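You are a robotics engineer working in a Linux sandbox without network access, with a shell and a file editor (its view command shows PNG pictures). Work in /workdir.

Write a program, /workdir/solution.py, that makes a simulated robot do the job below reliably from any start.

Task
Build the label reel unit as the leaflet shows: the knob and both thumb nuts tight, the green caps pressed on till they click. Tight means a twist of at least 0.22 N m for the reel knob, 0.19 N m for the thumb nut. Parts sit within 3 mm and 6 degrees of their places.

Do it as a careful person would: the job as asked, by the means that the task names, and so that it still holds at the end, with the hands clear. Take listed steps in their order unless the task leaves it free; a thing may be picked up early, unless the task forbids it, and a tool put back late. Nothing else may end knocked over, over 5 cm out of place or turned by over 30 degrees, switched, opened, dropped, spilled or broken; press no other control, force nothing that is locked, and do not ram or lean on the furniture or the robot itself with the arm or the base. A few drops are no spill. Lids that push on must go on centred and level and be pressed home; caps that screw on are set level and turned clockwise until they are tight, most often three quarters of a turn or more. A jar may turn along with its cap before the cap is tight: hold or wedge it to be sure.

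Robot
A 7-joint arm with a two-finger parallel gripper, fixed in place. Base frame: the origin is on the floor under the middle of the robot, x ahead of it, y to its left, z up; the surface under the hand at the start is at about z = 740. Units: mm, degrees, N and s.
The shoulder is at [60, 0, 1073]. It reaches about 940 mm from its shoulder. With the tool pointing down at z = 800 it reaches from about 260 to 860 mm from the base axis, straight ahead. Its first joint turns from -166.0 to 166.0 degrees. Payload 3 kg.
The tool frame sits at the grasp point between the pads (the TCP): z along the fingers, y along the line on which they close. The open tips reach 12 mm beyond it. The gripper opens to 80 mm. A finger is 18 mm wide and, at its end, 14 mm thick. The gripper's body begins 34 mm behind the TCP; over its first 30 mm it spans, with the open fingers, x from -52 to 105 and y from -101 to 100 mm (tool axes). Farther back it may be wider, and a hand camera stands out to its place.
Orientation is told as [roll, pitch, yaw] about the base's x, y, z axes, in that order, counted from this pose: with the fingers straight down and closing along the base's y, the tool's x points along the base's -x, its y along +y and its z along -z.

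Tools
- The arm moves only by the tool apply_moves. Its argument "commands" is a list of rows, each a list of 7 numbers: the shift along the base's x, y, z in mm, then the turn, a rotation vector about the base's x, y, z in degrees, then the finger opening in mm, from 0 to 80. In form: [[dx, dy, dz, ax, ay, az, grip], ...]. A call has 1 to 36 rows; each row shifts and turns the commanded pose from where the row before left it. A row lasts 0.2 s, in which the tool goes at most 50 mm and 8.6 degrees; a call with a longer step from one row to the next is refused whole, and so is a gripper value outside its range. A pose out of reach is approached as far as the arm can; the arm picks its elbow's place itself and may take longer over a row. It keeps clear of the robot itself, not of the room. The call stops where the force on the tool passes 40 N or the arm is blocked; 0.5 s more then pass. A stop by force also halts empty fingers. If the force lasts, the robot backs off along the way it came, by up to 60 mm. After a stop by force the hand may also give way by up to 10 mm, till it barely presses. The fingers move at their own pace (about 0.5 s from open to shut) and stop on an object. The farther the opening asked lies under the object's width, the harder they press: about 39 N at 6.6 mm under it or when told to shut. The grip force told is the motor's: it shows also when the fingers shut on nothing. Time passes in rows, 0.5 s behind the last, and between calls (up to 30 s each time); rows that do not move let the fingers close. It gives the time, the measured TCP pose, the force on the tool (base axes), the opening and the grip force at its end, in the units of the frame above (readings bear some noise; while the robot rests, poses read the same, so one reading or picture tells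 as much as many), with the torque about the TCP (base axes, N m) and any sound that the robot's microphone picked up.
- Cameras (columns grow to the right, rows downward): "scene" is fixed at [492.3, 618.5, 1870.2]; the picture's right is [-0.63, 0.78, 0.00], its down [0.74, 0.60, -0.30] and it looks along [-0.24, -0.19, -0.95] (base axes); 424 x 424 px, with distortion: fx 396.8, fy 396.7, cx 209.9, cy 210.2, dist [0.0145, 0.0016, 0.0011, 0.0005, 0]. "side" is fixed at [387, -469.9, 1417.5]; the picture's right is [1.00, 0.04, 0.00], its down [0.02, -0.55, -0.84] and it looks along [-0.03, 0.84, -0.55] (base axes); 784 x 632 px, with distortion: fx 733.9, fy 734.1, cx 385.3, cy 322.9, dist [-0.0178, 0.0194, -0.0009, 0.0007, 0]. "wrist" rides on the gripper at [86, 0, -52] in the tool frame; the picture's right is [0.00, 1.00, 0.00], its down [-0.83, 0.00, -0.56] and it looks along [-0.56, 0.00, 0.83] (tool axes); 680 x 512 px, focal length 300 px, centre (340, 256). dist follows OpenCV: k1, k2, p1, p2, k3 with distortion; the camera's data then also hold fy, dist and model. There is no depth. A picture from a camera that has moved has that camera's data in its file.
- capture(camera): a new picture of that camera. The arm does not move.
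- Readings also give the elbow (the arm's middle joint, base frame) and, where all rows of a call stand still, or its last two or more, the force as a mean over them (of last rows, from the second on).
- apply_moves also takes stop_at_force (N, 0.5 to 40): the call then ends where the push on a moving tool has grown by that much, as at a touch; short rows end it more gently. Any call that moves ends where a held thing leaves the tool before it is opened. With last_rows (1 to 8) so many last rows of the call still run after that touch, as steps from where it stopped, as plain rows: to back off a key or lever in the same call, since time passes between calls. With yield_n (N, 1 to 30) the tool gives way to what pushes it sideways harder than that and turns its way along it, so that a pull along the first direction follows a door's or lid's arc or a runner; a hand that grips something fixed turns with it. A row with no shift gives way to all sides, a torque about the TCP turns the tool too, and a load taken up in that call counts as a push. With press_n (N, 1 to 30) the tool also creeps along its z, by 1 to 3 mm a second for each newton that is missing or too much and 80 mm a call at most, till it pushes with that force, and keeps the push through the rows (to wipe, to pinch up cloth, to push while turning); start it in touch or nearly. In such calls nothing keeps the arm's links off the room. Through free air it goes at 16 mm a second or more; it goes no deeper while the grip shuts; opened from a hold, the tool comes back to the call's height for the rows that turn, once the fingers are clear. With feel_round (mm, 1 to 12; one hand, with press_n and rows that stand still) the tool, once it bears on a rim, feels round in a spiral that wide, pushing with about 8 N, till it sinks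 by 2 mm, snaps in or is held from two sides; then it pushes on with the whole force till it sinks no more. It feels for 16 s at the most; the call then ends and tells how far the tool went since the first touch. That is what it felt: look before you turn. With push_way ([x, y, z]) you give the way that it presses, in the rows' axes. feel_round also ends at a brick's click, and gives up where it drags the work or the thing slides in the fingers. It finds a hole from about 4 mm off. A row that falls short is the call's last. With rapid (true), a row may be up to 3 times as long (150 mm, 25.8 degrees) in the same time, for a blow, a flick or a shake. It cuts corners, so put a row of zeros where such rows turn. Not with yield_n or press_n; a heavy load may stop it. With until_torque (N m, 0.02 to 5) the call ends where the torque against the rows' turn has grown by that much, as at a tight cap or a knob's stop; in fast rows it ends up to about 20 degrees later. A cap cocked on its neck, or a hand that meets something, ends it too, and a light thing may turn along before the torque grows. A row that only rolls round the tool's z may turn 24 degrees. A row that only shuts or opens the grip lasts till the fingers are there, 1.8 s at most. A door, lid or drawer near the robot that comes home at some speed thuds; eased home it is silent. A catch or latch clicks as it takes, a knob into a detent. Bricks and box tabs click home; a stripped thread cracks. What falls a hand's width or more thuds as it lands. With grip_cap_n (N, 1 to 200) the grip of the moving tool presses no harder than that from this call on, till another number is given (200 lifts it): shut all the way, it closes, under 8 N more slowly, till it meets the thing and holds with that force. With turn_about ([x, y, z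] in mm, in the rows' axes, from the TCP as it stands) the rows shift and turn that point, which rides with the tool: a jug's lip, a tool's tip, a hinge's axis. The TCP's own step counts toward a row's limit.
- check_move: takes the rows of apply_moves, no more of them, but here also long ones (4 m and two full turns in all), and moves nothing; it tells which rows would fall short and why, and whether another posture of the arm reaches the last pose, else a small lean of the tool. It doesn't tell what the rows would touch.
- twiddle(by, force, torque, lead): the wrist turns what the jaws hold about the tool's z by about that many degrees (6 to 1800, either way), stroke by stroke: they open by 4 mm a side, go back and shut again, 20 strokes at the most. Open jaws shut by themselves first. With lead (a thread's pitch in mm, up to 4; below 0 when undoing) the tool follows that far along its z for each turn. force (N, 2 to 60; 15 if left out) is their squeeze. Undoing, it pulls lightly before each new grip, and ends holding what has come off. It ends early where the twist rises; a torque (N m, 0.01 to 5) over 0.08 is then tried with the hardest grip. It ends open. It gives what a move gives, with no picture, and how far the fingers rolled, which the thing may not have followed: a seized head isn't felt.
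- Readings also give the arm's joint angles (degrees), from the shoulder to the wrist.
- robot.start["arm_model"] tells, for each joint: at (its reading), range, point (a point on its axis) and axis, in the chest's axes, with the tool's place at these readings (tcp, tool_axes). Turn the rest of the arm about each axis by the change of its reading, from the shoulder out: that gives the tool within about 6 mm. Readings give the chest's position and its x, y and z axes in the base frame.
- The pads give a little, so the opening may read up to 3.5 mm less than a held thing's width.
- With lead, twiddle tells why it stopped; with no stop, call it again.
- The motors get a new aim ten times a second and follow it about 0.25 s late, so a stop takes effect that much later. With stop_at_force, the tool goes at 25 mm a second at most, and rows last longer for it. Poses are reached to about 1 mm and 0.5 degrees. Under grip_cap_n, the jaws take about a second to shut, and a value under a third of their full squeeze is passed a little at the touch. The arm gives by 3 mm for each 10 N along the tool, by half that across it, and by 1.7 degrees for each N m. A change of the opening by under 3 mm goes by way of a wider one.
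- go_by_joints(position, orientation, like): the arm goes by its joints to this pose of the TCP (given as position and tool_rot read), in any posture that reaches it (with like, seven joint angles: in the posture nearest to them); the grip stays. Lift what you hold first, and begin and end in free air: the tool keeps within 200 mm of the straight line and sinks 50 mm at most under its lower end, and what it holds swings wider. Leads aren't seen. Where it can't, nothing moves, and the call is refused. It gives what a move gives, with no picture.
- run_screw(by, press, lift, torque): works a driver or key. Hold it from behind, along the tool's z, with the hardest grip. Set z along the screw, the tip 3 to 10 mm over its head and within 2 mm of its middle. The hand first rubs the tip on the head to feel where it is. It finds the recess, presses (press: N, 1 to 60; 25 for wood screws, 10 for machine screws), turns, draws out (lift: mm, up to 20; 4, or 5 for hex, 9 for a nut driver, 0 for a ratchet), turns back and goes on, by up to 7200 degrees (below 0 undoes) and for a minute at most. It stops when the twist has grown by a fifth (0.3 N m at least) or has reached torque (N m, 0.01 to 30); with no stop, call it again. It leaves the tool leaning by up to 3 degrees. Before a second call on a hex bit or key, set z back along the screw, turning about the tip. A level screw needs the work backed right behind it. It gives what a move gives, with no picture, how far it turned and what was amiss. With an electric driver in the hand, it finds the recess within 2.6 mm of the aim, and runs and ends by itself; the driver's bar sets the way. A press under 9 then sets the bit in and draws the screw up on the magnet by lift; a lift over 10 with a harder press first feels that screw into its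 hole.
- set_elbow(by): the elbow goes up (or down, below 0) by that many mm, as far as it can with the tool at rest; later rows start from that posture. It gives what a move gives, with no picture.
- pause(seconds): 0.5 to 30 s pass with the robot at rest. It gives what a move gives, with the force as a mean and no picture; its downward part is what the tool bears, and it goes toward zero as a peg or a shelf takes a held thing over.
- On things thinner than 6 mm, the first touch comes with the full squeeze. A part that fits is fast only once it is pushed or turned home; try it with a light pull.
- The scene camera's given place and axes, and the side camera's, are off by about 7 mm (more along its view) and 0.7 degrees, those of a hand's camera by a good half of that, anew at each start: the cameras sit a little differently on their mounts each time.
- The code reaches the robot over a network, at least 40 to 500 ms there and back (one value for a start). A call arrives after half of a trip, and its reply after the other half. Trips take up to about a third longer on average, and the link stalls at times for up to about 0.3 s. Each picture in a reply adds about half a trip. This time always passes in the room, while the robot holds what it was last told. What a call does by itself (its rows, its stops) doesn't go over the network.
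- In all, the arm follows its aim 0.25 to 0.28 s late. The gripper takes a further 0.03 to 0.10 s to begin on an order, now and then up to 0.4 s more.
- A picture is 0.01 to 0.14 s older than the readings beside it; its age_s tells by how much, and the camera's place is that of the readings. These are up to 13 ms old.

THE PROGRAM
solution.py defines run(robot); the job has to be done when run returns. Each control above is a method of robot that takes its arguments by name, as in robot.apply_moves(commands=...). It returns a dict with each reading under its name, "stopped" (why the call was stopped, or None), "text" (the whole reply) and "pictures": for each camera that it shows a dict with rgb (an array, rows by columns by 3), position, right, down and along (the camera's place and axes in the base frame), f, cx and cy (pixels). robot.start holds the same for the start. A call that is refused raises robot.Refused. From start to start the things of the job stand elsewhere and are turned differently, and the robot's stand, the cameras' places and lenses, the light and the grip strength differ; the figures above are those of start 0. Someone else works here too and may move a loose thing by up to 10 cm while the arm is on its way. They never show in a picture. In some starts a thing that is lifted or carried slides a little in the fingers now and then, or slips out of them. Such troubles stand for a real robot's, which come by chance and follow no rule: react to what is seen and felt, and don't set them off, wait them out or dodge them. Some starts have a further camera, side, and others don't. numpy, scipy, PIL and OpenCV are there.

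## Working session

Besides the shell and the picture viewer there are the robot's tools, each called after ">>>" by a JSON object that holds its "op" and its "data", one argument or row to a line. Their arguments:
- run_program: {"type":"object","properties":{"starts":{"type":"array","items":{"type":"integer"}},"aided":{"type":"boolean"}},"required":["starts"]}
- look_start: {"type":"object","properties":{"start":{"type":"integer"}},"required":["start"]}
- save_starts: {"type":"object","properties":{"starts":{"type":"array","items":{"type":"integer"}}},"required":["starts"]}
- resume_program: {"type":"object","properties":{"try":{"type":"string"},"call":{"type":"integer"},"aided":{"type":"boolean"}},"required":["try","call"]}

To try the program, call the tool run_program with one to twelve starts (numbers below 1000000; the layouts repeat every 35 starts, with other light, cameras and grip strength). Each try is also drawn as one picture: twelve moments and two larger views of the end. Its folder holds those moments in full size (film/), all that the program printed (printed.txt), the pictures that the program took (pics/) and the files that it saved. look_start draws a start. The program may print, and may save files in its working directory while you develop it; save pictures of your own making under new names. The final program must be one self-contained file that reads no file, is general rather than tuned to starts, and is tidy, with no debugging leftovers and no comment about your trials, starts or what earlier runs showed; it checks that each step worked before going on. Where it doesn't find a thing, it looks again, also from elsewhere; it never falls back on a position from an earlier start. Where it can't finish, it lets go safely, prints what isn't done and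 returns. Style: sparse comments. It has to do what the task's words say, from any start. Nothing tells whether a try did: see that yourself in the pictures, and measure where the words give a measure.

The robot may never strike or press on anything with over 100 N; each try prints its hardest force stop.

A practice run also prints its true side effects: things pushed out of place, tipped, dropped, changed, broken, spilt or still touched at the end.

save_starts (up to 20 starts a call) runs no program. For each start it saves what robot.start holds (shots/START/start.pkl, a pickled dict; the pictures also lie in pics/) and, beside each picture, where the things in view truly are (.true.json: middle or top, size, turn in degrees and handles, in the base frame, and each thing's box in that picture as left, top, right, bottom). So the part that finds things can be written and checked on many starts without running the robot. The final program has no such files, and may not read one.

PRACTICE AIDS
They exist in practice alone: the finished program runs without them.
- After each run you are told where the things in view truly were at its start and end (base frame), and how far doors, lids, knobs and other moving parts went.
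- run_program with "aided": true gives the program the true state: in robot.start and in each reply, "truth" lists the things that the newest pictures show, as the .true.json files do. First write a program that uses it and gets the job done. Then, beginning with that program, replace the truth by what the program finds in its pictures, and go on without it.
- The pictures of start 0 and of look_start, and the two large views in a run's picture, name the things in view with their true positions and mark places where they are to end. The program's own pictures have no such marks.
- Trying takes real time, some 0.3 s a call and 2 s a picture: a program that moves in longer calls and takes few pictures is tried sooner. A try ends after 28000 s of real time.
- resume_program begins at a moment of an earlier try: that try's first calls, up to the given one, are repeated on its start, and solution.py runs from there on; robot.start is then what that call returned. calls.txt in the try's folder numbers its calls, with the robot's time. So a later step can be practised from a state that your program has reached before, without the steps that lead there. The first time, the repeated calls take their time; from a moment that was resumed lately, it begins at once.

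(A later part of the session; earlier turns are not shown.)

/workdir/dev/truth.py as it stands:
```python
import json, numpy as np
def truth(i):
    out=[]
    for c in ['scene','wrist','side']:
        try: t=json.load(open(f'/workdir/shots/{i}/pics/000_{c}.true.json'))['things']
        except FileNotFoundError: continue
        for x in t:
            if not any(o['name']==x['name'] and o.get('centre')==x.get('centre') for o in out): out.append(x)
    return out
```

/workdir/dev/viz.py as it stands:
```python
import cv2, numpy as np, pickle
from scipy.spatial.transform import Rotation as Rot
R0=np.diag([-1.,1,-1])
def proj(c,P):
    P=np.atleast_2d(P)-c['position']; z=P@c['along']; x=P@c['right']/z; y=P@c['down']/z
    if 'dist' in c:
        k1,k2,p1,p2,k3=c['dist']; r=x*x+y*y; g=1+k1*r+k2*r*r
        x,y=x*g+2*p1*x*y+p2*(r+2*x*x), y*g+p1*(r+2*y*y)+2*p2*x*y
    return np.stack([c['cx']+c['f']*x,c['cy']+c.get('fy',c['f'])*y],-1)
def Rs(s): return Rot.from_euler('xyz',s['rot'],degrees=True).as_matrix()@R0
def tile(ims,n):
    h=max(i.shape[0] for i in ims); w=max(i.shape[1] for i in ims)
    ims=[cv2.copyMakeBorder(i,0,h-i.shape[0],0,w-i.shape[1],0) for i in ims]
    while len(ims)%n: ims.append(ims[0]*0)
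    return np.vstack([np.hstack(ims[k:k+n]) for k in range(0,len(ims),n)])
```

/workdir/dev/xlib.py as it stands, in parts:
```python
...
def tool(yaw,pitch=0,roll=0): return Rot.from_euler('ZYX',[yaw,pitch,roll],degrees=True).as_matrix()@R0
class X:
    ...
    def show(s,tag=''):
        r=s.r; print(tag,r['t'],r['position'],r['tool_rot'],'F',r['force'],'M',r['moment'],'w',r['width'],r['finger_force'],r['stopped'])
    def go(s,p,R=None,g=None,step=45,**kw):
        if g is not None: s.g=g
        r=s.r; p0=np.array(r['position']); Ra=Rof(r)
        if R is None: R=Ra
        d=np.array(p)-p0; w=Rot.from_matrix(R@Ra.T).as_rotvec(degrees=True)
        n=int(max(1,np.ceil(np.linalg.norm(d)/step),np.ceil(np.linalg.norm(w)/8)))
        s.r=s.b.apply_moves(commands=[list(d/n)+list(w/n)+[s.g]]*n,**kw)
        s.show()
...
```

View /workdir/dev/t.png

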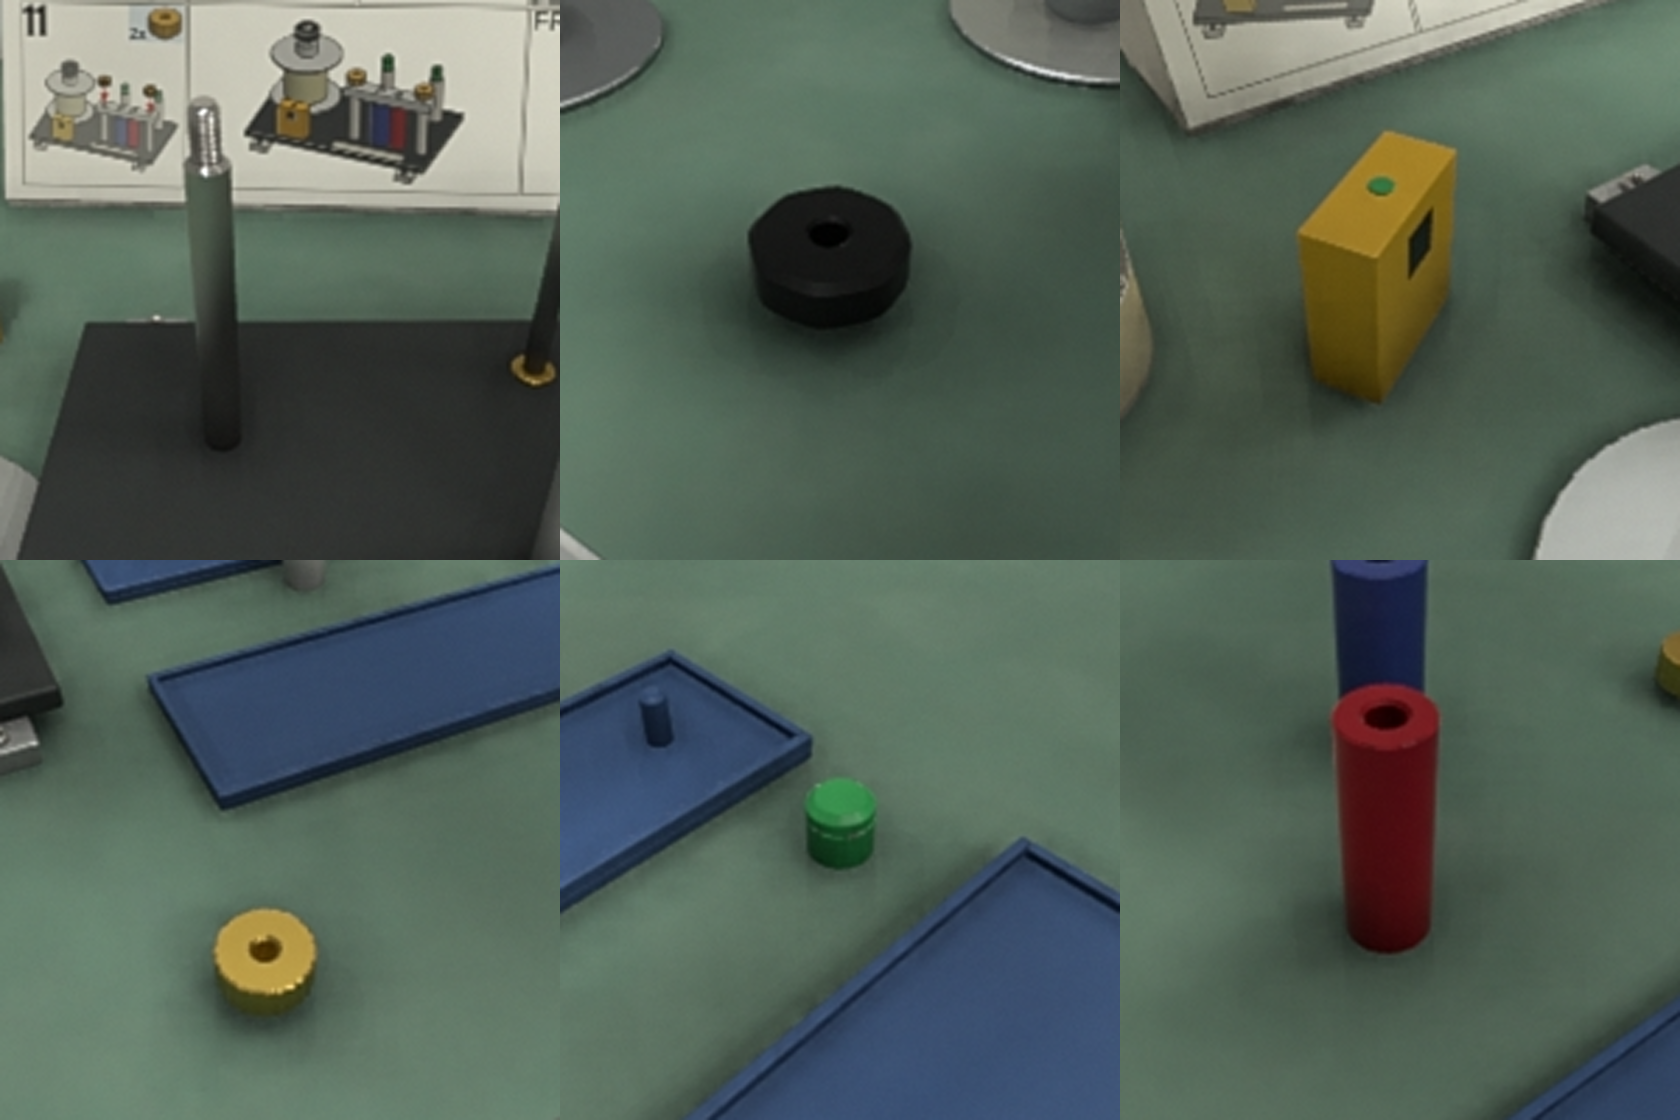

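```bash
cd /workdir; cat > dev/ba.py <<'E'
import sys; sys.path.insert(0,'/workdir/dev')
from viz import *
from scipy.optimize import least_squares
from scipy.ndimage import map_coordinates
S=[s for s in pickle.load(open(sys.argv[1],'rb')) if s['tag'] in('plate','spindle','posts')]
D=dict(x=313.7,y=488.7,z=759.,a=-44.8,tx=0,ty=0,tz=0,rx=0,ry=0,rz=0,df=0,k1=0,
 hx=130,hy=75,lx0=-5,lx1=95,ly0=-70,ly1=-56,lz=.5,
 g1x=30,g1y=44,g2x=100,g2y=44,r1x=50.5,r1y=-35.3,r2x=76,r2y=-35.3,p1x=15.2,p1y=-35.3,p2x=111.3,p2y=-35.3,sx=-75,sy=15,n1x=-76,n1y=-58,n2x=-54,n2y=-58,
 wr=7,wh=2,gr=4,rr=4,pr=6,str=3,sr=6,nr=2.5,tr=4,bias=0)
K=list(D); 
def camera(s,d):
    R=np.array([s['right'],s['down'],s['along']]).T
    return s['position']+R@[d['tx'],d['ty'],d['tz']], R@Rot.from_rotvec([d['rx'],d['ry'],d['rz']],degrees=True).as_matrix()
def model(s,d,c0):
    o,R=camera(s,d); a=np.radians(d['a']); Rp=Rot.from_euler('z',a).as_matrix(); O=np.array([d['x'],d['y'],d['z']])
    c=Rp.T@(o-O); R=Rp.T@R
    if c0 is None: c0=c
    P=[];N=[];G=[]
    def line(A,B,n,g,step=6,m=None):
        A,B=np.array(A,float),np.array(B,float)
        for t in np.linspace(0,1,m+2)[1:-1]: P.append(A+(B-A)*t); N.append((n,B-A)); G.append(g)
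    hx,hy=d['hx'],d['hy']
    if c0[0]<120: line([hx,-hy,0],[hx,hy,0],[1,0,0],'plate',m=20)
    if c0[0]>-120: line([-hx,-hy,0],[-hx,hy,0],[-1,0,0],'plate',m=20)
    if c0[1]<65: line([-hx,hy,0],[hx,hy,0],[0,1,0],'plate',m=30)
    if c0[1]>-65: line([-hx,-hy,0],[hx,-hy,0],[0,-1,0],'plate',m=30)
    x0,x1,y0,y1,z=[d[k] for k in('lx0','lx1','ly0','ly1','lz')]
    line([x0,y0,z],[x1,y0,z],[0,-1,0],'label',m=20); line([x0,y1,z],[x1,y1,z],[0,1,0],'label',m=20)
    line([x0,y0,z],[x0,y1,z],[-1,0,0],'label',m=5); line([x1,y0,z],[x1,y1,z],[1,0,0],'label',m=5)
    def shaft(k,r,z0,z1,g,m):
        q=np.array([d[k+'x'],d[k+'y'],0]); v=(c-q)*[1,1,0]; L=np.linalg.norm(v); v/=L; w=np.array([-v[1],v[0],0]); cs=min(r/L,.99)
        for sg in(-1,1):
            n=v*cs+sg*w*np.sqrt(1-cs*cs); line(q+n*r+[0,0,z0],q+n*r+[0,0,z1],n,g,m=m)
    for k in('g1','g2','r1','r2'):
        q=np.array([d[k+'x'],d[k+'y'],0])
        for t in np.arange(16)*np.pi/8:
            n=np.array([np.cos(t),np.sin(t),0]); near=n@(c0-[D[k+'x'],D[k+'y'],0])>0
            P.append(q+n*d['wr']+[0,0,0 if near else d['wh']]); N.append((n,[-n[1],n[0],0])); G.append('washer')
        shaft(k,d[k[0]+'r'],45,72,'shaft'+k,6)
    for k in('p1','p2'): shaft(k,d['pr'],15,65,'post',10); shaft(k,d['str'],75,93,'stud',5)
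    shaft('s',d['sr'],50,108,'spindle',14); shaft('s',d['tr'],120,132,'thread',4)
    for k in('n1','n2'): shaft(k,d['nr'],8,16,'pin',3)
    P=np.array(P); N=np.array(N,float); N/=np.linalg.norm(N,axis=2)[...,None]
    def pr(P):
        q=(P-c)@R; u=q[:,:2]/q[:,2:]; u=u*(1+d['k1']*(u**2).sum(1))[:,None]
        return u*(s['f']+d['df'])+[339.5,255.5]
    u=pr(P); t=pr(P+.1*N[:,1])-u; t/=np.linalg.norm(t,axis=1)[:,None]; n=t[:,::-1]*[1,-1]
    n*=np.sign(((pr(P+.1*N[:,0])-u)*n).sum(1))[:,None]
    return u,n,np.array(G),c
def measure(im,u,n,G,k):
    off=np.arange(-k-1.5,k+1.6,.25); t=n[:,::-1]*[1,-1]
    prof=0
    for a in(-1,0,1):
        q=u[:,None]+off[None,:,None]*n[:,None]+a*.7*t[:,None]
        prof=prof+np.stack([map_coordinates(im[...,c],[q[...,1],q[...,0]],order=1,mode='nearest') for c in range(3)],-1)/3
    g=(prof[:,6:]-prof[:,:-6]); o=off[3:-3]
    lum=g.mean(2); m=np.linalg.norm(g,axis=2)/1.7
    m=np.where((G=='plate')[:,None],lum,np.where(np.isin(G,['label','washer'])[:,None],-lum,m))
    i=np.argmax(m*np.exp(-.5*(o/k/1.2)**2),1); r=np.arange(len(u)); pk=m[r,i]
    W=np.clip(m-.5*pk[:,None],0,None)*(abs(o[None]-o[i][:,None])<=1.5); e=(W*o).sum(1)/(W.sum(1)+1e-9)
    ok=(pk>8)&(abs(e)<k)&(u[:,0]>5)&(u[:,0]<674)&(u[:,1]>5)&(u[:,1]<506)&~((u[:,1]>345)&(abs(u[:,0]-340)>105))
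    return u+e[:,None]*n,ok
d=dict(D)
for it,k in enumerate([6,4,3,2,2,1.5]):
    obs=[]
    for s in S:
        u,n,G,c=model(s,d,None); q,ok=measure(s['rgb'].astype(np.float32),u,n,G,k); obs.append((q,n,ok,c,G))
    free=K[:10] if it<2 else [k for k in K if k not in sys.argv[2:]]
    def res(v,sep=False):
        e=dict(d,**dict(zip(free,v))); r=[]
        for s,(q,n,ok,c,G) in zip(S,obs):
            u,_,_,_=model(s,e,c); r.append((((q-u)*n).sum(1)-e['bias']*((G=='label')*1.+(G=='washer')-(G=='plate')))[ok])
        return r if sep else np.concatenate(r+[[(e[k]-D[k])*.05 for k in free]])
    f=least_squares(res,[d[k] for k in free],loss='soft_l1',f_scale=.3,max_nfev=6); d.update(zip(free,f.x))
    print(it,np.median(abs(f.fun)),len(f.fun))
print({k:round(float(v),3) for k,v in d.items()})
r=res(f.x,True); print([round(float(np.median(abs(x))),2) for x in r])
G=np.concatenate([o[4][o[2]] for o in obs]); r=np.concatenate(r)
print({str(g):(int((G==g).sum()),round(float(np.median(r[G==g])),2),round(float(np.median(abs(r[G==g]))),2)) for g in np.unique(G)})
pickle.dump(d,open('/workdir/dev/ba.pkl','wb'))
ims=[]
for j in(1,11):
    s=S[j]; im=cv2.resize(s['rgb'][...,::-1],None,fx=2.5,fy=2.5,interpolation=cv2.INTER_CUBIC); u,n,G,c=model(s,d,None)
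    for p in u: cv2.circle(im,tuple(np.round((p+.5)*2.5-.5).astype(int)),1,(0,0,255),-1)
    ims.append(im[350:950,350:1450])
cv2.imwrite('/workdir/dev/t.png',tile(ims,1))
E
time python3 dev/ba.py runs/004_start0/shots.pkl
```

```text
0 0.6739633566380007 3601
1 0.4504631522231704 3960
2 0.1879073206759515 3957
3 0.17814855604950136 3891
4 0.17555242698254075 3886
5 0.1749421520152669 3835
{'x': 314.573, 'y': 484.247, 'z': 760.547, 'a': -44.983, 'tx': -2.763, 'ty': -1.743, 'tz': -0.592, 'rx': 0.12, 'ry': -0.252, 'rz': 0.135, 'df': -0.079, 'k1': -0.002, 'hx': 130.016, 'hy': 75.199, 'lx0': -4.592, 'lx1': 94.397, 'ly0': -69.439, 'ly1': -56.474, 'lz': -0.211, 'g1x': 29.878, 'g1y': 45.056, 'g2x': 99.909, 'g2y': 45.091, 'r1x': 50.646, 'r1y': -35.095, 'r2x': 76.1, 'r2y': -35.056, 'p1x': 14.848, 'p1y': -34.991, 'p2x': 111.871, 'p2y': -34.997, 'sx': -75.269, 'sy': 15.098, 'n1x': -76.205, 'n1y': -58.249, 'n2x': -54.138, 'n2y': -58.308, 'wr': 5.71, 'wh': 2.436, 'gr': 3.789, 'rr': 3.98, 'pr': 6.001, 'str': 2.974, 'sr': 5.853, 'nr': 1.723, 'tr': 4.467, 'bias': 0.946}
[0.25, 0.16, 0.15, 0.18, 0.12, 0.12, 0.14, 0.15, 0.21, 0.18, 0.17, 0.25, 0.31]
{'label': (642, -0.0, 0.09), 'pin': (136, 0.01, 0.4), 'plate': (908, -0.03, 0.2), 'post': (454, 0.01, 0.21), 'shaftg1': (128, -0.0, 0.11), 'shaftg2': (136, 0.0, 0.11), 'shaftr1': (136, 0.0, 0.24), 'shaftr2': (119, 0.08, 0.21), 'spindle': (275, -0.01, 0.16), 'stud': (222, 0.02, 0.26), 'thread': (12, -0.22, 0.77), 'washer': (620, -0.01, 0.24)}
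real	0m53.013s
user	0m54.960s
sys	0m0.324s
```

View /workdir/dev/t.png

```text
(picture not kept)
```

```bash
cd /workdir; python3 - <<'E'
s=open('dev/ba.py').read()
s=s.replace("tr=4,bias=0)","tr=4,bias=0,ch=.5)")
for a in ("[hx,-hy,0],[hx,hy,0]","[-hx,-hy,0],[-hx,hy,0]","[-hx,hy,0],[hx,hy,0]","[-hx,-hy,0],[hx,-hy,0]"):
    s=s.replace(a,a.replace(",0]",",-d['ch']]"))
s=s.replace("50,108,'spindle'","50,96,'spindle'").replace("120,132,'thread'","103,113,'thread'").replace("lz=.5","lz=.2")
s+='''
for s,(q,n,ok,c,G) in zip(S,obs):
    ks=K[:4]
    def r2(v):
        u,_,_,_=model(s,dict(d,**dict(zip(ks,v))),c); return (((q-u)*n).sum(1))[ok]
    f=least_squares(r2,[d[k] for k in ks],loss='soft_l1',f_scale=.3,max_nfev=6)
    print(s['rot'],np.round(f.x-[d[k] for k in ks],2),round(np.median(abs(f.fun)),2))
'''
open('dev/ba.py','w').write(s)
E
python3 dev/ba.py runs/004_start0/shots.pkl bias lz k1 df | tail -17
```

```text
5 0.16701875457940119 3935
{'x': 314.543, 'y': 484.323, 'z': 760.448, 'a': -44.949, 'tx': -2.716, 'ty': -1.534, 'tz': -0.858, 'rx': 0.171, 'ry': -0.265, 'rz': 0.101, 'df': 0.0, 'k1': 0.0, 'hx': 129.757, 'hy': 74.844, 'lx0': -5.368, 'lx1': 95.26, 'ly0': -70.353, 'ly1': -55.76, 'lz': 0.2, 'g1x': 29.956, 'g1y': 45.018, 'g2x': 100.0, 'g2y': 45.048, 'r1x': 50.708, 'r1y': -35.158, 'r2x': 76.176, 'r2y': -35.116, 'p1x': 14.919, 'p1y': -35.053, 'p2x': 111.945, 'p2y': -35.02, 'sx': -75.221, 'sy': 15.109, 'n1x': -76.137, 'n1y': -58.383, 'n2x': -54.084, 'n2y': -58.414, 'wr': 6.602, 'wh': 2.586, 'gr': 3.795, 'rr': 3.98, 'pr': 5.999, 'str': 2.977, 'sr': 5.856, 'nr': 1.65, 'tr': 3.884, 'bias': 0.0, 'ch': 1.335}
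[0.28, 0.11, 0.12, 0.17, 0.15, 0.15, 0.12, 0.14, 0.17, 0.14, 0.13, 0.24, 0.44]
{'label': (639, 0.01, 0.11), 'pin': (135, 0.05, 0.37), 'plate': (917, -0.01, 0.15), 'post': (454, 0.02, 0.22), 'shaftg1': (126, -0.0, 0.11), 'shaftg2': (137, 0.0, 0.11), 'shaftr1': (136, 0.02, 0.23), 'shaftr2': (119, 0.07, 0.22), 'spindle': (298, -0.02, 0.13), 'stud': (224, 0.03, 0.3), 'thread': (61, 0.06, 0.35), 'washer': (645, 0.0, 0.22)}
[-0.1, 33.9, 45.1] [ 0.3  -0.19  0.1   0.01] 0.16
[0.3, 0.0, 44.8] [ 0.04 -0.03  0.13  0.03] 0.1
[0.0, 10.2, 90.1] [ 0.03 -0.06 -0.07  0.03] 0.1
[-0.2, 14.9, 134.9] [ 0.07  0.08  0.12 -0.  ] 0.15
[0.1, 33.9, 100.1] [ 0.08 -0.12  0.03 -0.01] 0.12
[0.0, 15.2, 44.6] [-0.06 -0.02 -0.32  0.01] 0.12
[0.1, 9.9, 0.3] [-0.1  -0.08  0.03  0.01] 0.09
[-0.2, 14.9, -44.9] [ 0.04 -0.06 -0.04  0.  ] 0.14
[-0.2, 10.2, -90.2] [ 0.07 -0.02  0.05  0.  ] 0.16
[0.5, 33.8, -44.6] [ 0.   -0.05 -0.11 -0.01] 0.14
[0.0, -0.1, -0.1] [ 0.02 -0.07 -0.    0.  ] 0.11
[0.1, -19.7, 45.0] [-0.11  0.13  0.04 -0.01] 0.13
[0.2, -20.2, 45.0] [-0.44 -0.05  0.18 -0.02] 0.14
```

```bash
cd /workdir
python3 -c "
import sys; sys.path.insert(0,'dev')
from truth import *
for i in range(35):
    print(i,[(x['name'].split()[-1],round(np.hypot(x['centre'][0]-60,x['centre'][1]))) for x in truth(i) if np.hypot(x['centre'][0]-60,x['centre'][1])>790])
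"
cat dev/xlib.py > solution.py; cat >> solution.py <<'E'
def run(robot):
    x=X(robot)
    def raw(rows,tag,**kw):
        x.r=robot.apply_moves(commands=rows,**kw); x.show(tag)
    x.go([400,100,900],tool(0),0)
    raw([[0]*7],'zero'); raw([[0]*7],'zero')
    for i in range(4): x.go([400,100,900],tool(0))
    for d in (.2,.2,.2,-.2,-.2,.5,.5,-.5): raw([[d,0,0,0,0,0,0]],f'dx{d}')
    for i in range(3): raw([[0,0,-10,0,0,0,0]],'dz10')
    raw([[0,0,-5,0,0,0,0]]*8,'dz40'); raw([[0,0,5,0,0,0,0]]*8,'up40'); raw([[0,0,-40,0,0,0,0]],'dz40')
    for i in range(3): raw([[0,0,0,0,0,15,0]],'rz15')
    for i in range(3): raw([[0,0,0,.2,0,0,0]],'rx.2')
    x.go([400,100,770],tool(0)); x.go([400,100,770],tool(0))
    raw([[0,0,-2,0,0,0,0]]*15,'touch',stop_at_force=4); print(x.r['text'])
    for i in range(4): raw([[0,0,-1,0,0,0,0]],'push')
    raw([[0]*7]*3,'still');print(x.r['text'])
    raw([[0,0,5,0,0,0,0]]*4,'up')
    raw([[0]*7]*10,'press',press_n=10);print(x.r['text'])
    raw([[0,0,10,0,0,0,0]]*8,'up')
    c=robot.check_move(commands=[[500,0,-80,0,0,0,0]]); print(c)
    c=robot.check_move(commands=[[100,0,-80,0,0,0,0],[0,0,0,0,0,170,0],[0,0,0,0,0,100,0]]); print(c)
    c=robot.check_move(commands=[[100,0,-80,0,0,0,0]]); print(c)
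E
```

```text
0 []
1 [('roller', 836), ('roller', 851)]
2 []
3 [('roll', 871), ('roller', 877), ('roller', 857)]
4 [('roller', 845), ('roller', 871), ('roller', 854), ('cap', 803)]
5 [('roller', 877)]
6 [('cap', 844)]
7 [('knob', 856)]
8 [('nut', 828)]
9 [('sensor', 807), ('roller', 813), ('cap', 813)]
10 []
11 [('roll', 798)]
12 []
13 [('collar', 817)]
14 [('roll', 794), ('knob', 875), ('cap', 820)]
15 []
16 [('roll', 812), ('roller', 890)]
17 []
18 [('collar', 836)]
19 [('roller', 899)]
20 [('collar', 872), ('roller', 819)]
21 [('roll', 830)]
22 [('roll', 823), ('roller', 828), ('roller', 822)]
23 [('roll', 801), ('nut', 847), ('cap', 846)]
24 [('collar', 796), ('knob', 797), ('cap', 836)]
25 [('cap', 828)]
26 [('roller', 801)]
27 []
28 [('collar', 818), ('nut', 820)]
29 [('knob', 791), ('nut', 845)]
30 [('cap', 860)]
31 []
32 [('nut', 806), ('nut', 792)]
33 []
34 [('cap', 866)]
```

>>> {"op": "run_program", "data": {
  "starts": [0]
}}

```text
start 0: the program ran to its end; ended at 57 s after 41 calls; force stops 1, the hardest at 40 N; side effects: none; picture: runs/005_start0/film.png
truly, at the start (base frame, mm): spacer collar middle [70.0, 741.0, 747.0], turned -79.0 degrees; reel flange middle [179.0, 589.0, 751.0], turned 164.0 degrees; reel flange middle [-16.0, 602.0, 751.0], turned 156.0 degrees; small label roll middle [214.0, 757.0, 770.0], turned -132.0 degrees; label sensor middle [239.0, 676.0, 763.0], turned -16.0 degrees; drive roller middle [681.0, 366.0, 772.0], turned 87.0 degrees; pressure roller middle [610.0, 351.0, 772.0], turned 142.0 degrees; guide roller middle [535.0, 69.0, 772.0], turned 48.0 degrees; guide roller middle [475.0, 294.0, 772.0], turned 50.0 degrees; bearing bar middle [200.0, 374.0, 747.0], turned 173.0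 degrees; reel knob middle [68.0, 467.0, 750.0], turned -62.0 degrees; thumb nut middle [278.0, 238.0, 748.0], turned -53.0 degrees; thumb nut middle [729.0, 267.0, 748.0], turned -153.0 degrees; shaft cap middle [522.0, 430.0, 748.0], turned 19.0 degrees; shaft cap middle [542.0, 209.0, 748.0], turned -158.0 degrees; small parts tray middle [436.0, 221.0, 744.0], turned -45.0 degrees
truly, at the end (base frame, mm): spacer collar middle [70.0, 741.0, 747.0], turned -79.0 degrees; reel flange middle [179.0, 589.0, 751.0], turned 164.0 degrees; reel flange middle [-16.0, 602.0, 751.0], turned 156.0 degrees; small label roll middle [214.0, 757.0, 770.0], turned -132.0 degrees; label sensor middle [239.0, 676.0, 763.0], turned -16.0 degrees; drive roller middle [681.0, 366.0, 772.0], turned 87.0 degrees; pressure roller middle [610.0, 351.0, 772.0], turned 142.0 degrees; guide roller middle [535.0, 69.0, 772.0], turned 48.0 degrees; guide roller middle [475.0, 294.0, 772.0], turned 50.0 degrees; bearing bar middle [200.0, 374.0, 747.0], turned 173.0 degrees; reel knob middle [68.0, 467.0, 750.0], turned -62.0 degrees; thumb nut middle [278.0, 238.0, 748.0], turned -53.0 degrees; thumb nut middle [729.0, 267.0, 748.0], turned -153.0 degrees; shaft cap middle [522.0, 430.0, 748.0], turned 19.0 degrees; shaft cap middle [542.0, 209.0, 748.0], turned -158.0 degrees; small parts tray middle [436.0, 221.0, 744.0], turned -45.0 degrees
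0.0], [-0.0001, 0.0, 1.0]]
stops so far: 1, the hardest at 40 N
stopped in row 10: the force on the tool passed its limit at 40 N (the readings are from after the stop); the commanded pose is now the measured one
push 43.1 [400.3, 100.5, 752.4] [0.0, 0.0, 0.2] F [0.2, 0.3, 3.0] M [0.01, 0.05, 0.01] w 0.3 0.0 None
push 44.3 [400.3, 100.5, 752.4] [0.0, 0.0, 0.2] F [-1.1, -0.2, 3.9] M [0.0, 0.08, 0.02] w 0.3 0.0 None
push 45.5 [400.3, 100.4, 752.4] [0.0, 0.0, 0.2] F [-4.5, 2.8, 9.3] M [-0.01, 0.1, 0.0] w 0.3 0.1 None
push 46.6 [400.3, 100.4, 752.4] [0.0, 0.0, 0.2] F [-5.2, 2.0, 12.7] M [-0.06, 0.05, -0.02] w 0.3 0.1 None
still 48.2 [400.3, 100.4, 752.4] [0.0, 0.0, 0.2] F [-4.1, 2.1, 12.7] M [0.02, 0.1, -0.04] w 0.3 0.2 None
t: 48.2
position: [400.3, 100.4, 752.4]
tool_rot: [0.0, 0.0, 0.2]
force: [-4.1, 2.1, 12.7]
mean force: [-4.45, 1.74, 12.92]
moment: [0.02, 0.1, -0.04]
width: 0.3
finger_force: 0.2
joint angles: [24.8, 20.0, -1.5, 158.9, 28.7, 1.2, -5.5]
elbow: [229.0, 77.9, 1343.5]
joints allow a turn about the tool's z of: [160.0, -280.0]
chest position: [-0.2, -0.0, 1073.0]
chest axes: [[1.0, 0.0, 0.0003], [0.0, 1.0, 0.0], [-0.0003, 0.0, 1.0]]
stops so far: 1, the hardest at 40 N
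up 50.0 [400.5, 100.0, 768.2] [0.0, 0.0, 0.2] F [0.0, -0.6, 1.1] M [0.01, -0.01, 0.01] w 0.3 0.1 None
press 52.9 [400.1, 100.0, 752.2] [0.0, 0.0, 0.2] F [-2.2, 0.9, 10.0] M [-0.01, 0.08, 0.01] w 0.3 0.1 None
t: 52.9
position: [400.1, 100.0, 752.2]
tool_rot: [0.0, 0.0, 0.2]
force: [-2.2, 0.9, 10.0]
mean force: [-1.41, -0.04, 5.65]
moment: [-0.01, 0.08, 0.01]
width: 0.3
finger_force: 0.1
joint angles: [24.8, 20.0, -1.5, 159.0, 28.6, 1.1, -5.4]
elbow: [227.1, 75.9, 1344.5]
joints allow a turn about the tool's z of: [160.0, -280.0]
chest position: [-0.1, -0.0, 1073.0]
chest axes: [[1.0, 0.0, 0.0002], [0.0, 1.0, 0.0], [-0.0002, 0.0, 1.0]]
stops so far: 1, the hardest at 40 N
up 55.5 [400.4, 99.2, 830.5] [0.0, -0.1, 0.2] F [-0.6, 0.0, -1.2] M [0.0, -0.02, 0.02] w 0.3 0.1 None
{'stopped': None, 'text': 'would fall short: row 1 (row 1: the arm is stretched; short by 49.0 mm and 0.0 degrees; no clear posture reaches the last pose from here)', 'would fall short': 'row 1 (row 1: the arm is stretched; short by 49.0 mm and 0.0 degrees; no clear posture reaches the last pose from here)', 'pictures': {}}
{'stopped': None, 'text': 'every row is in reach', 'every row is in reach': '', 'pictures': {}}
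{'stopped': None, 'text': 'every row is in reach', 'every row is in reach': '', 'pictures': {}}
```

```bash
cd /workdir; cat runs/$(ls runs | tail -1)/printed.txt | grep -v -e '^chest' -e '^elbow' -e '^joint' -e '^width' -e '^finger_f' -e '^t:' -e '^tool_rot' -e '^moment'
```

```text
 2.2 [400.0, 98.9, 901.9] [0.1, 0.0, 0.1] F [-0.2, -0.8, -1.1] M [-0.02, 0.02, -0.01] w 0.3 20.3 None
zero 3.4 [399.8, 99.6, 902.4] [-0.1, 0.0, 0.1] F [-0.2, -0.1, -0.4] M [-0.01, 0.03, 0.03] w 0.3 19.9 None
zero 4.7 [399.8, 99.6, 902.4] [0.0, 0.0, 0.1] F [0.6, 0.3, -0.2] M [0.01, -0.01, 0.02] w 0.3 20.1 None
 5.8 [400.8, 100.3, 899.0] [-0.1, 0.0, 0.1] F [-0.5, -0.9, -0.2] M [-0.01, 0.01, 0.0] w 0.3 20.6 None
 7.0 [399.8, 99.5, 899.4] [0.0, 0.0, 0.1] F [-0.7, -0.1, -0.3] M [-0.03, 0.03, -0.01] w 0.3 20.9 None
 8.1 [399.8, 99.5, 900.1] [0.0, -0.1, -0.4] F [-0.2, 0.4, 0.6] M [0.02, 0.03, -0.02] w 0.3 20.8 None
 9.2 [400.1, 101.2, 900.3] [-0.1, 0.0, 0.1] F [0.6, 0.0, -0.4] M [0.0, -0.03, -0.03] w 0.3 20.2 None
dx0.2 10.4 [400.1, 101.1, 900.3] [-0.1, 0.0, 0.1] F [1.0, -0.5, -0.1] M [0.0, -0.03, 0.0] w 0.3 20.2 None
dx0.2 11.6 [400.7, 100.0, 899.2] [0.0, 0.0, 0.1] F [0.1, -0.9, 0.2] M [-0.02, -0.04, 0.01] w 0.3 20.2 None
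dx0.2 12.8 [400.8, 100.0, 899.2] [-0.1, 0.0, 0.1] F [0.2, -0.1, 0.1] M [0.01, -0.01, 0.0] w 0.3 20.8 None
dx-0.2 14.1 [400.8, 100.0, 899.2] [-0.1, 0.0, 0.1] F [-0.9, -0.1, 0.4] M [-0.03, 0.01, -0.03] w 0.3 21.1 None
dx-0.2 15.2 [400.8, 100.0, 899.2] [-0.1, 0.0, 0.1] F [-0.7, -1.2, 0.0] M [0.03, 0.01, 0.03] w 0.3 21.1 None
dx0.5 16.4 [400.8, 100.0, 899.2] [-0.1, 0.0, 0.1] F [-0.1, 0.3, -0.4] M [0.01, -0.03, 0.02] w 0.3 20.4 None
dx0.5 17.7 [400.8, 100.0, 899.2] [-0.1, 0.0, 0.1] F [-0.1, -0.1, 0.0] M [0.0, 0.01, 0.01] w 0.3 20.3 None
dx-0.5 18.9 [400.8, 100.0, 899.2] [-0.1, 0.0, 0.1] F [0.2, 0.3, -0.3] M [0.04, 0.02, 0.02] w 0.3 20.1 None
dz10 20.1 [401.0, 100.4, 889.4] [-0.1, 0.0, 0.1] F [0.0, 0.0, 0.5] M [0.03, 0.0, -0.01] w 0.3 19.8 None
dz10 21.2 [399.6, 100.7, 879.9] [-0.1, 0.0, 0.1] F [-0.6, 0.2, -0.2] M [-0.03, 0.01, 0.03] w 0.3 20.2 None
dz10 22.4 [399.8, 100.7, 869.8] [0.0, 0.0, 0.1] F [0.4, 0.4, 0.4] M [-0.01, -0.01, 0.01] w 0.3 20.4 None
dz40 25.0 [400.8, 101.3, 830.3] [0.0, 0.0, 0.1] F [-0.2, 0.9, 0.3] M [0.0, 0.04, 0.0] w 0.3 20.6 None
up40 27.6 [400.5, 100.7, 869.4] [-0.1, -0.1, 0.1] F [0.2, -0.5, 0.0] M [-0.01, 0.01, 0.02] w 0.3 20.1 None
dz40 28.8 [399.9, 101.6, 830.1] [0.0, 0.1, 0.1] F [-0.3, -1.1, 0.9] M [-0.01, -0.02, -0.03] w 0.3 20.0 None
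rz15 29.9 [400.2, 101.4, 830.1] [0.0, 0.0, 15.4] F [1.5, 0.3, 0.1] M [0.02, -0.02, 0.01] w 0.3 20.0 None
rz15 31.1 [400.3, 101.4, 829.7] [0.0, 0.0, 30.3] F [0.6, 0.6, -0.1] M [0.0, -0.02, 0.0] w 0.3 20.7 None
rz15 32.2 [400.2, 101.2, 829.7] [0.1, 0.0, 45.5] F [-0.7, -0.4, 0.2] M [-0.03, -0.01, 0.02] w 0.3 19.9 None
rx.2 33.4 [400.2, 101.3, 829.7] [0.0, 0.0, 45.1] F [-1.1, -0.6, 0.3] M [-0.01, -0.03, 0.0] w 0.3 20.2 None
rx.2 34.6 [400.2, 101.2, 829.7] [0.6, -0.1, 45.1] F [-0.9, 0.3, 0.4] M [0.0, 0.02, -0.01] w 0.3 20.6 None
rx.2 35.8 [400.2, 101.2, 829.7] [0.5, -0.1, 45.1] F [-0.9, 0.3, 0.0] M [-0.03, -0.02, -0.03] w 0.3 20.6 None
 38.0 [400.4, 98.6, 769.9] [0.0, -0.1, -0.1] F [-0.2, 0.2, -0.7] M [0.0, -0.03, 0.01] w 0.3 20.4 None
 39.1 [400.3, 100.4, 769.9] [0.0, -0.1, 0.1] F [-0.6, 0.3, 0.0] M [-0.02, -0.04, -0.05] w 0.3 20.1 None
touch 42.0 [400.3, 100.4, 752.5] [0.0, 0.0, 0.2] F [0.7, -0.6, 0.5] M [0.01, -0.01, -0.04] w 0.3 0.2 stopped in row 10: the force on the tool passed its limit at 40 N (the readings are from after the stop); the commanded pose is now the measured one
position: [400.3, 100.4, 752.5]
force: [0.7, -0.6, 0.5]
stops so far: 1, the hardest at 40 N
stopped in row 10: the force on the tool passed its limit at 40 N (the readings are from after the stop); the commanded pose is now the measured one
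push 43.1 [400.3, 100.5, 752.4] [0.0, 0.0, 0.2] F [0.2, 0.3, 3.0] M [0.01, 0.05, 0.01] w 0.3 0.0 None
push 44.3 [400.3, 100.5, 752.4] [0.0, 0.0, 0.2] F [-1.1, -0.2, 3.9] M [0.0, 0.08, 0.02] w 0.3 0.0 None
push 45.5 [400.3, 100.4, 752.4] [0.0, 0.0, 0.2] F [-4.5, 2.8, 9.3] M [-0.01, 0.1, 0.0] w 0.3 0.1 None
push 46.6 [400.3, 100.4, 752.4] [0.0, 0.0, 0.2] F [-5.2, 2.0, 12.7] M [-0.06, 0.05, -0.02] w 0.3 0.1 None
still 48.2 [400.3, 100.4, 752.4] [0.0, 0.0, 0.2] F [-4.1, 2.1, 12.7] M [0.02, 0.1, -0.04] w 0.3 0.2 None
position: [400.3, 100.4, 752.4]
force: [-4.1, 2.1, 12.7]
mean force: [-4.45, 1.74, 12.92]
stops so far: 1, the hardest at 40 N
up 50.0 [400.5, 100.0, 768.2] [0.0, 0.0, 0.2] F [0.0, -0.6, 1.1] M [0.01, -0.01, 0.01] w 0.3 0.1 None
press 52.9 [400.1, 100.0, 752.2] [0.0, 0.0, 0.2] F [-2.2, 0.9, 10.0] M [-0.01, 0.08, 0.01] w 0.3 0.1 None
position: [400.1, 100.0, 752.2]
force: [-2.2, 0.9, 10.0]
mean force: [-1.41, -0.04, 5.65]
stops so far: 1, the hardest at 40 N
up 55.5 [400.4, 99.2, 830.5] [0.0, -0.1, 0.2] F [-0.6, 0.0, -1.2] M [0.0, -0.02, 0.02] w 0.3 0.1 None
{'stopped': None, 'text': 'would fall short: row 1 (row 1: the arm is stretched; short by 49.0 mm and 0.0 degrees; no clear posture reaches the last pose from here)', 'would fall short': 'row 1 (row 1: the arm is stretched; short by 49.0 mm and 0.0 degrees; no clear posture reaches the last pose from here)', 'pictures': {}}
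{'stopped': None, 'text': 'every row is in reach', 'every row is in reach': '', 'pictures': {}}
{'stopped': None, 'text': 'every row is in reach', 'every row is in reach': '', 'pictures': {}}
```

```bash
cd /workdir
sed -e "s/measure(s\['rgb'\].astype(np.float32)/measure(lin(s['rgb'])/" -e "s/^d=dict(D)/lin=lambda a:((a\/255.)**2.2*600).astype(np.float32)\nd=dict(D)/" -e "s/pk>8/pk>4/" dev/ba.py > dev/ba2.py; python3 dev/ba2.py runs/004_start0/shots.pkl bias lz k1 df | tail -17 | head -4
cat > dev/ov.py <<'E'
import sys; sys.path.insert(0,'/workdir/dev')
from viz import *
d=pickle.load(open('/workdir/dev/ba.pkl','rb'))
S=pickle.load(open('/workdir/runs/004_start0/shots.pkl','rb'))
def cal(s):
    R=np.array([s['right'],s['down'],s['along']]).T
    R2=R@Rot.from_rotvec([d['rx'],d['ry'],d['rz']],degrees=True).as_matrix()
    return dict(s,position=s['position']+R@[d['tx'],d['ty'],d['tz']],right=R2[:,0],down=R2[:,1],along=R2[:,2],cx=339.5,cy=255.5)
Rp=Rot.from_euler('z',d['a'],degrees=True).as_matrix(); O=np.array([d['x'],d['y'],760.4])
def crop(s,c,rings,half=35,k=6):
    s=cal(s); u=proj(s,c)[0]; x0,y0=np.round(u-half).astype(int)
    im=cv2.warpAffine(s['rgb'][...,::-1],np.array([[k,0,-x0*k],[0,k,-y0*k]],float),(2*half*k,2*half*k),flags=cv2.INTER_CUBIC)
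    im=np.clip((im/255.)**.7*255,0,255).astype(np.uint8)
    t=np.arange(20)*np.pi/10
    for b,r in rings:
        for p in (proj(s,b+np.c_[r*np.cos(t),r*np.sin(t),0*t])-[x0,y0])*k: cv2.circle(im,tuple(np.round(p).astype(int)),1,(255,0,255),-1)
    return im[::-1,::-1]
W=lambda *p:O+Rp@p; A=lambda *p:np.array(p,float)
T={s['tag']:s for s in S}
ims=[crop(T['spindle'],W(-75,15,106),[(W(-75,15,98),6),(W(-75,15,116),3)]),
crop(T['posts'],W(15,-35,82),[(W(15,-35,68),6),(W(15,-35,96),2.5)]),
crop(T['posts'],W(63,-35,75),[(W(50.75,-35,77),2.5),(W(76.25,-35,77),2.5)]),
crop(S[1],W(-65,-58,10),[(W(-76,-58,16),1.5),(W(-54,-58,16),1.5),(W(-54,-58,0),2.5)]),
crop(T['knob'],A(68,467,752),[(A(68,467,761),4),(A(68,467,760),18),(A(68,467,748),18)]),
crop(T['nut'],A(278,238,750),[(A(278,238,757),3),(A(278,238,757),13),(A(278,238,745),13)]),
crop(S[0],A(179,589,755),[(A(179,589,762),6.5),(A(179,589,762),14),(A(179,589,743),14)]),
crop(T['spindle'],A(214,757,785),[(A(214,757,800),16),(A(214,757,800),29.5)])]
cv2.imwrite('/workdir/dev/t.png',tile(ims,4))
E
python3 dev/ov.py
```

```text
5 0.16828002352634439 4012
{'x': 314.535, 'y': 484.343, 'z': 760.433, 'a': -44.963, 'tx': -2.714, 'ty': -1.529, 'tz': -0.863, 'rx': 0.171, 'ry': -0.266, 'rz': 0.105, 'df': 0.0, 'k1': 0.0, 'hx': 129.787, 'hy': 74.871, 'lx0': -5.132, 'lx1': 95.088, 'ly0': -70.17, 'ly1': -55.961, 'lz': 0.2, 'g1x': 29.989, 'g1y': 45.018, 'g2x': 100.016, 'g2y': 45.059, 'r1x': 50.74, 'r1y': -35.163, 'r2x': 76.222, 'r2y': -35.097, 'p1x': 14.943, 'p1y': -35.032, 'p2x': 111.992, 'p2y': -34.974, 'sx': -75.177, 'sy': 15.083, 'n1x': -76.034, 'n1y': -58.611, 'n2x': -54.108, 'n2y': -58.594, 'wr': 6.46, 'wh': 2.645, 'gr': 3.874, 'rr': 3.927, 'pr': 5.95, 'str': 2.94, 'sr': 5.894, 'nr': 1.37, 'tr': 3.853, 'bias': 0.0, 'ch': 1.191}
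[0.3, 0.12, 0.12, 0.16, 0.15, 0.16, 0.12, 0.15, 0.17, 0.15, 0.13, 0.23, 0.43]
{'label': (641, 0.0, 0.11), 'pin': (137, 0.07, 0.44), 'plate': (938, -0.01, 0.15), 'post': (466, 0.01, 0.23), 'shaftg1': (125, 0.02, 0.12), 'shaftg2': (142, -0.0, 0.12), 'shaftr1': (135, -0.0, 0.25), 'shaftr2': (129, 0.09, 0.25), 'spindle': (308, -0.0, 0.12), 'stud': (218, 0.05, 0.25), 'thread': (66, 0.03, 0.29), 'washer': (663, 0.0, 0.22)}
```

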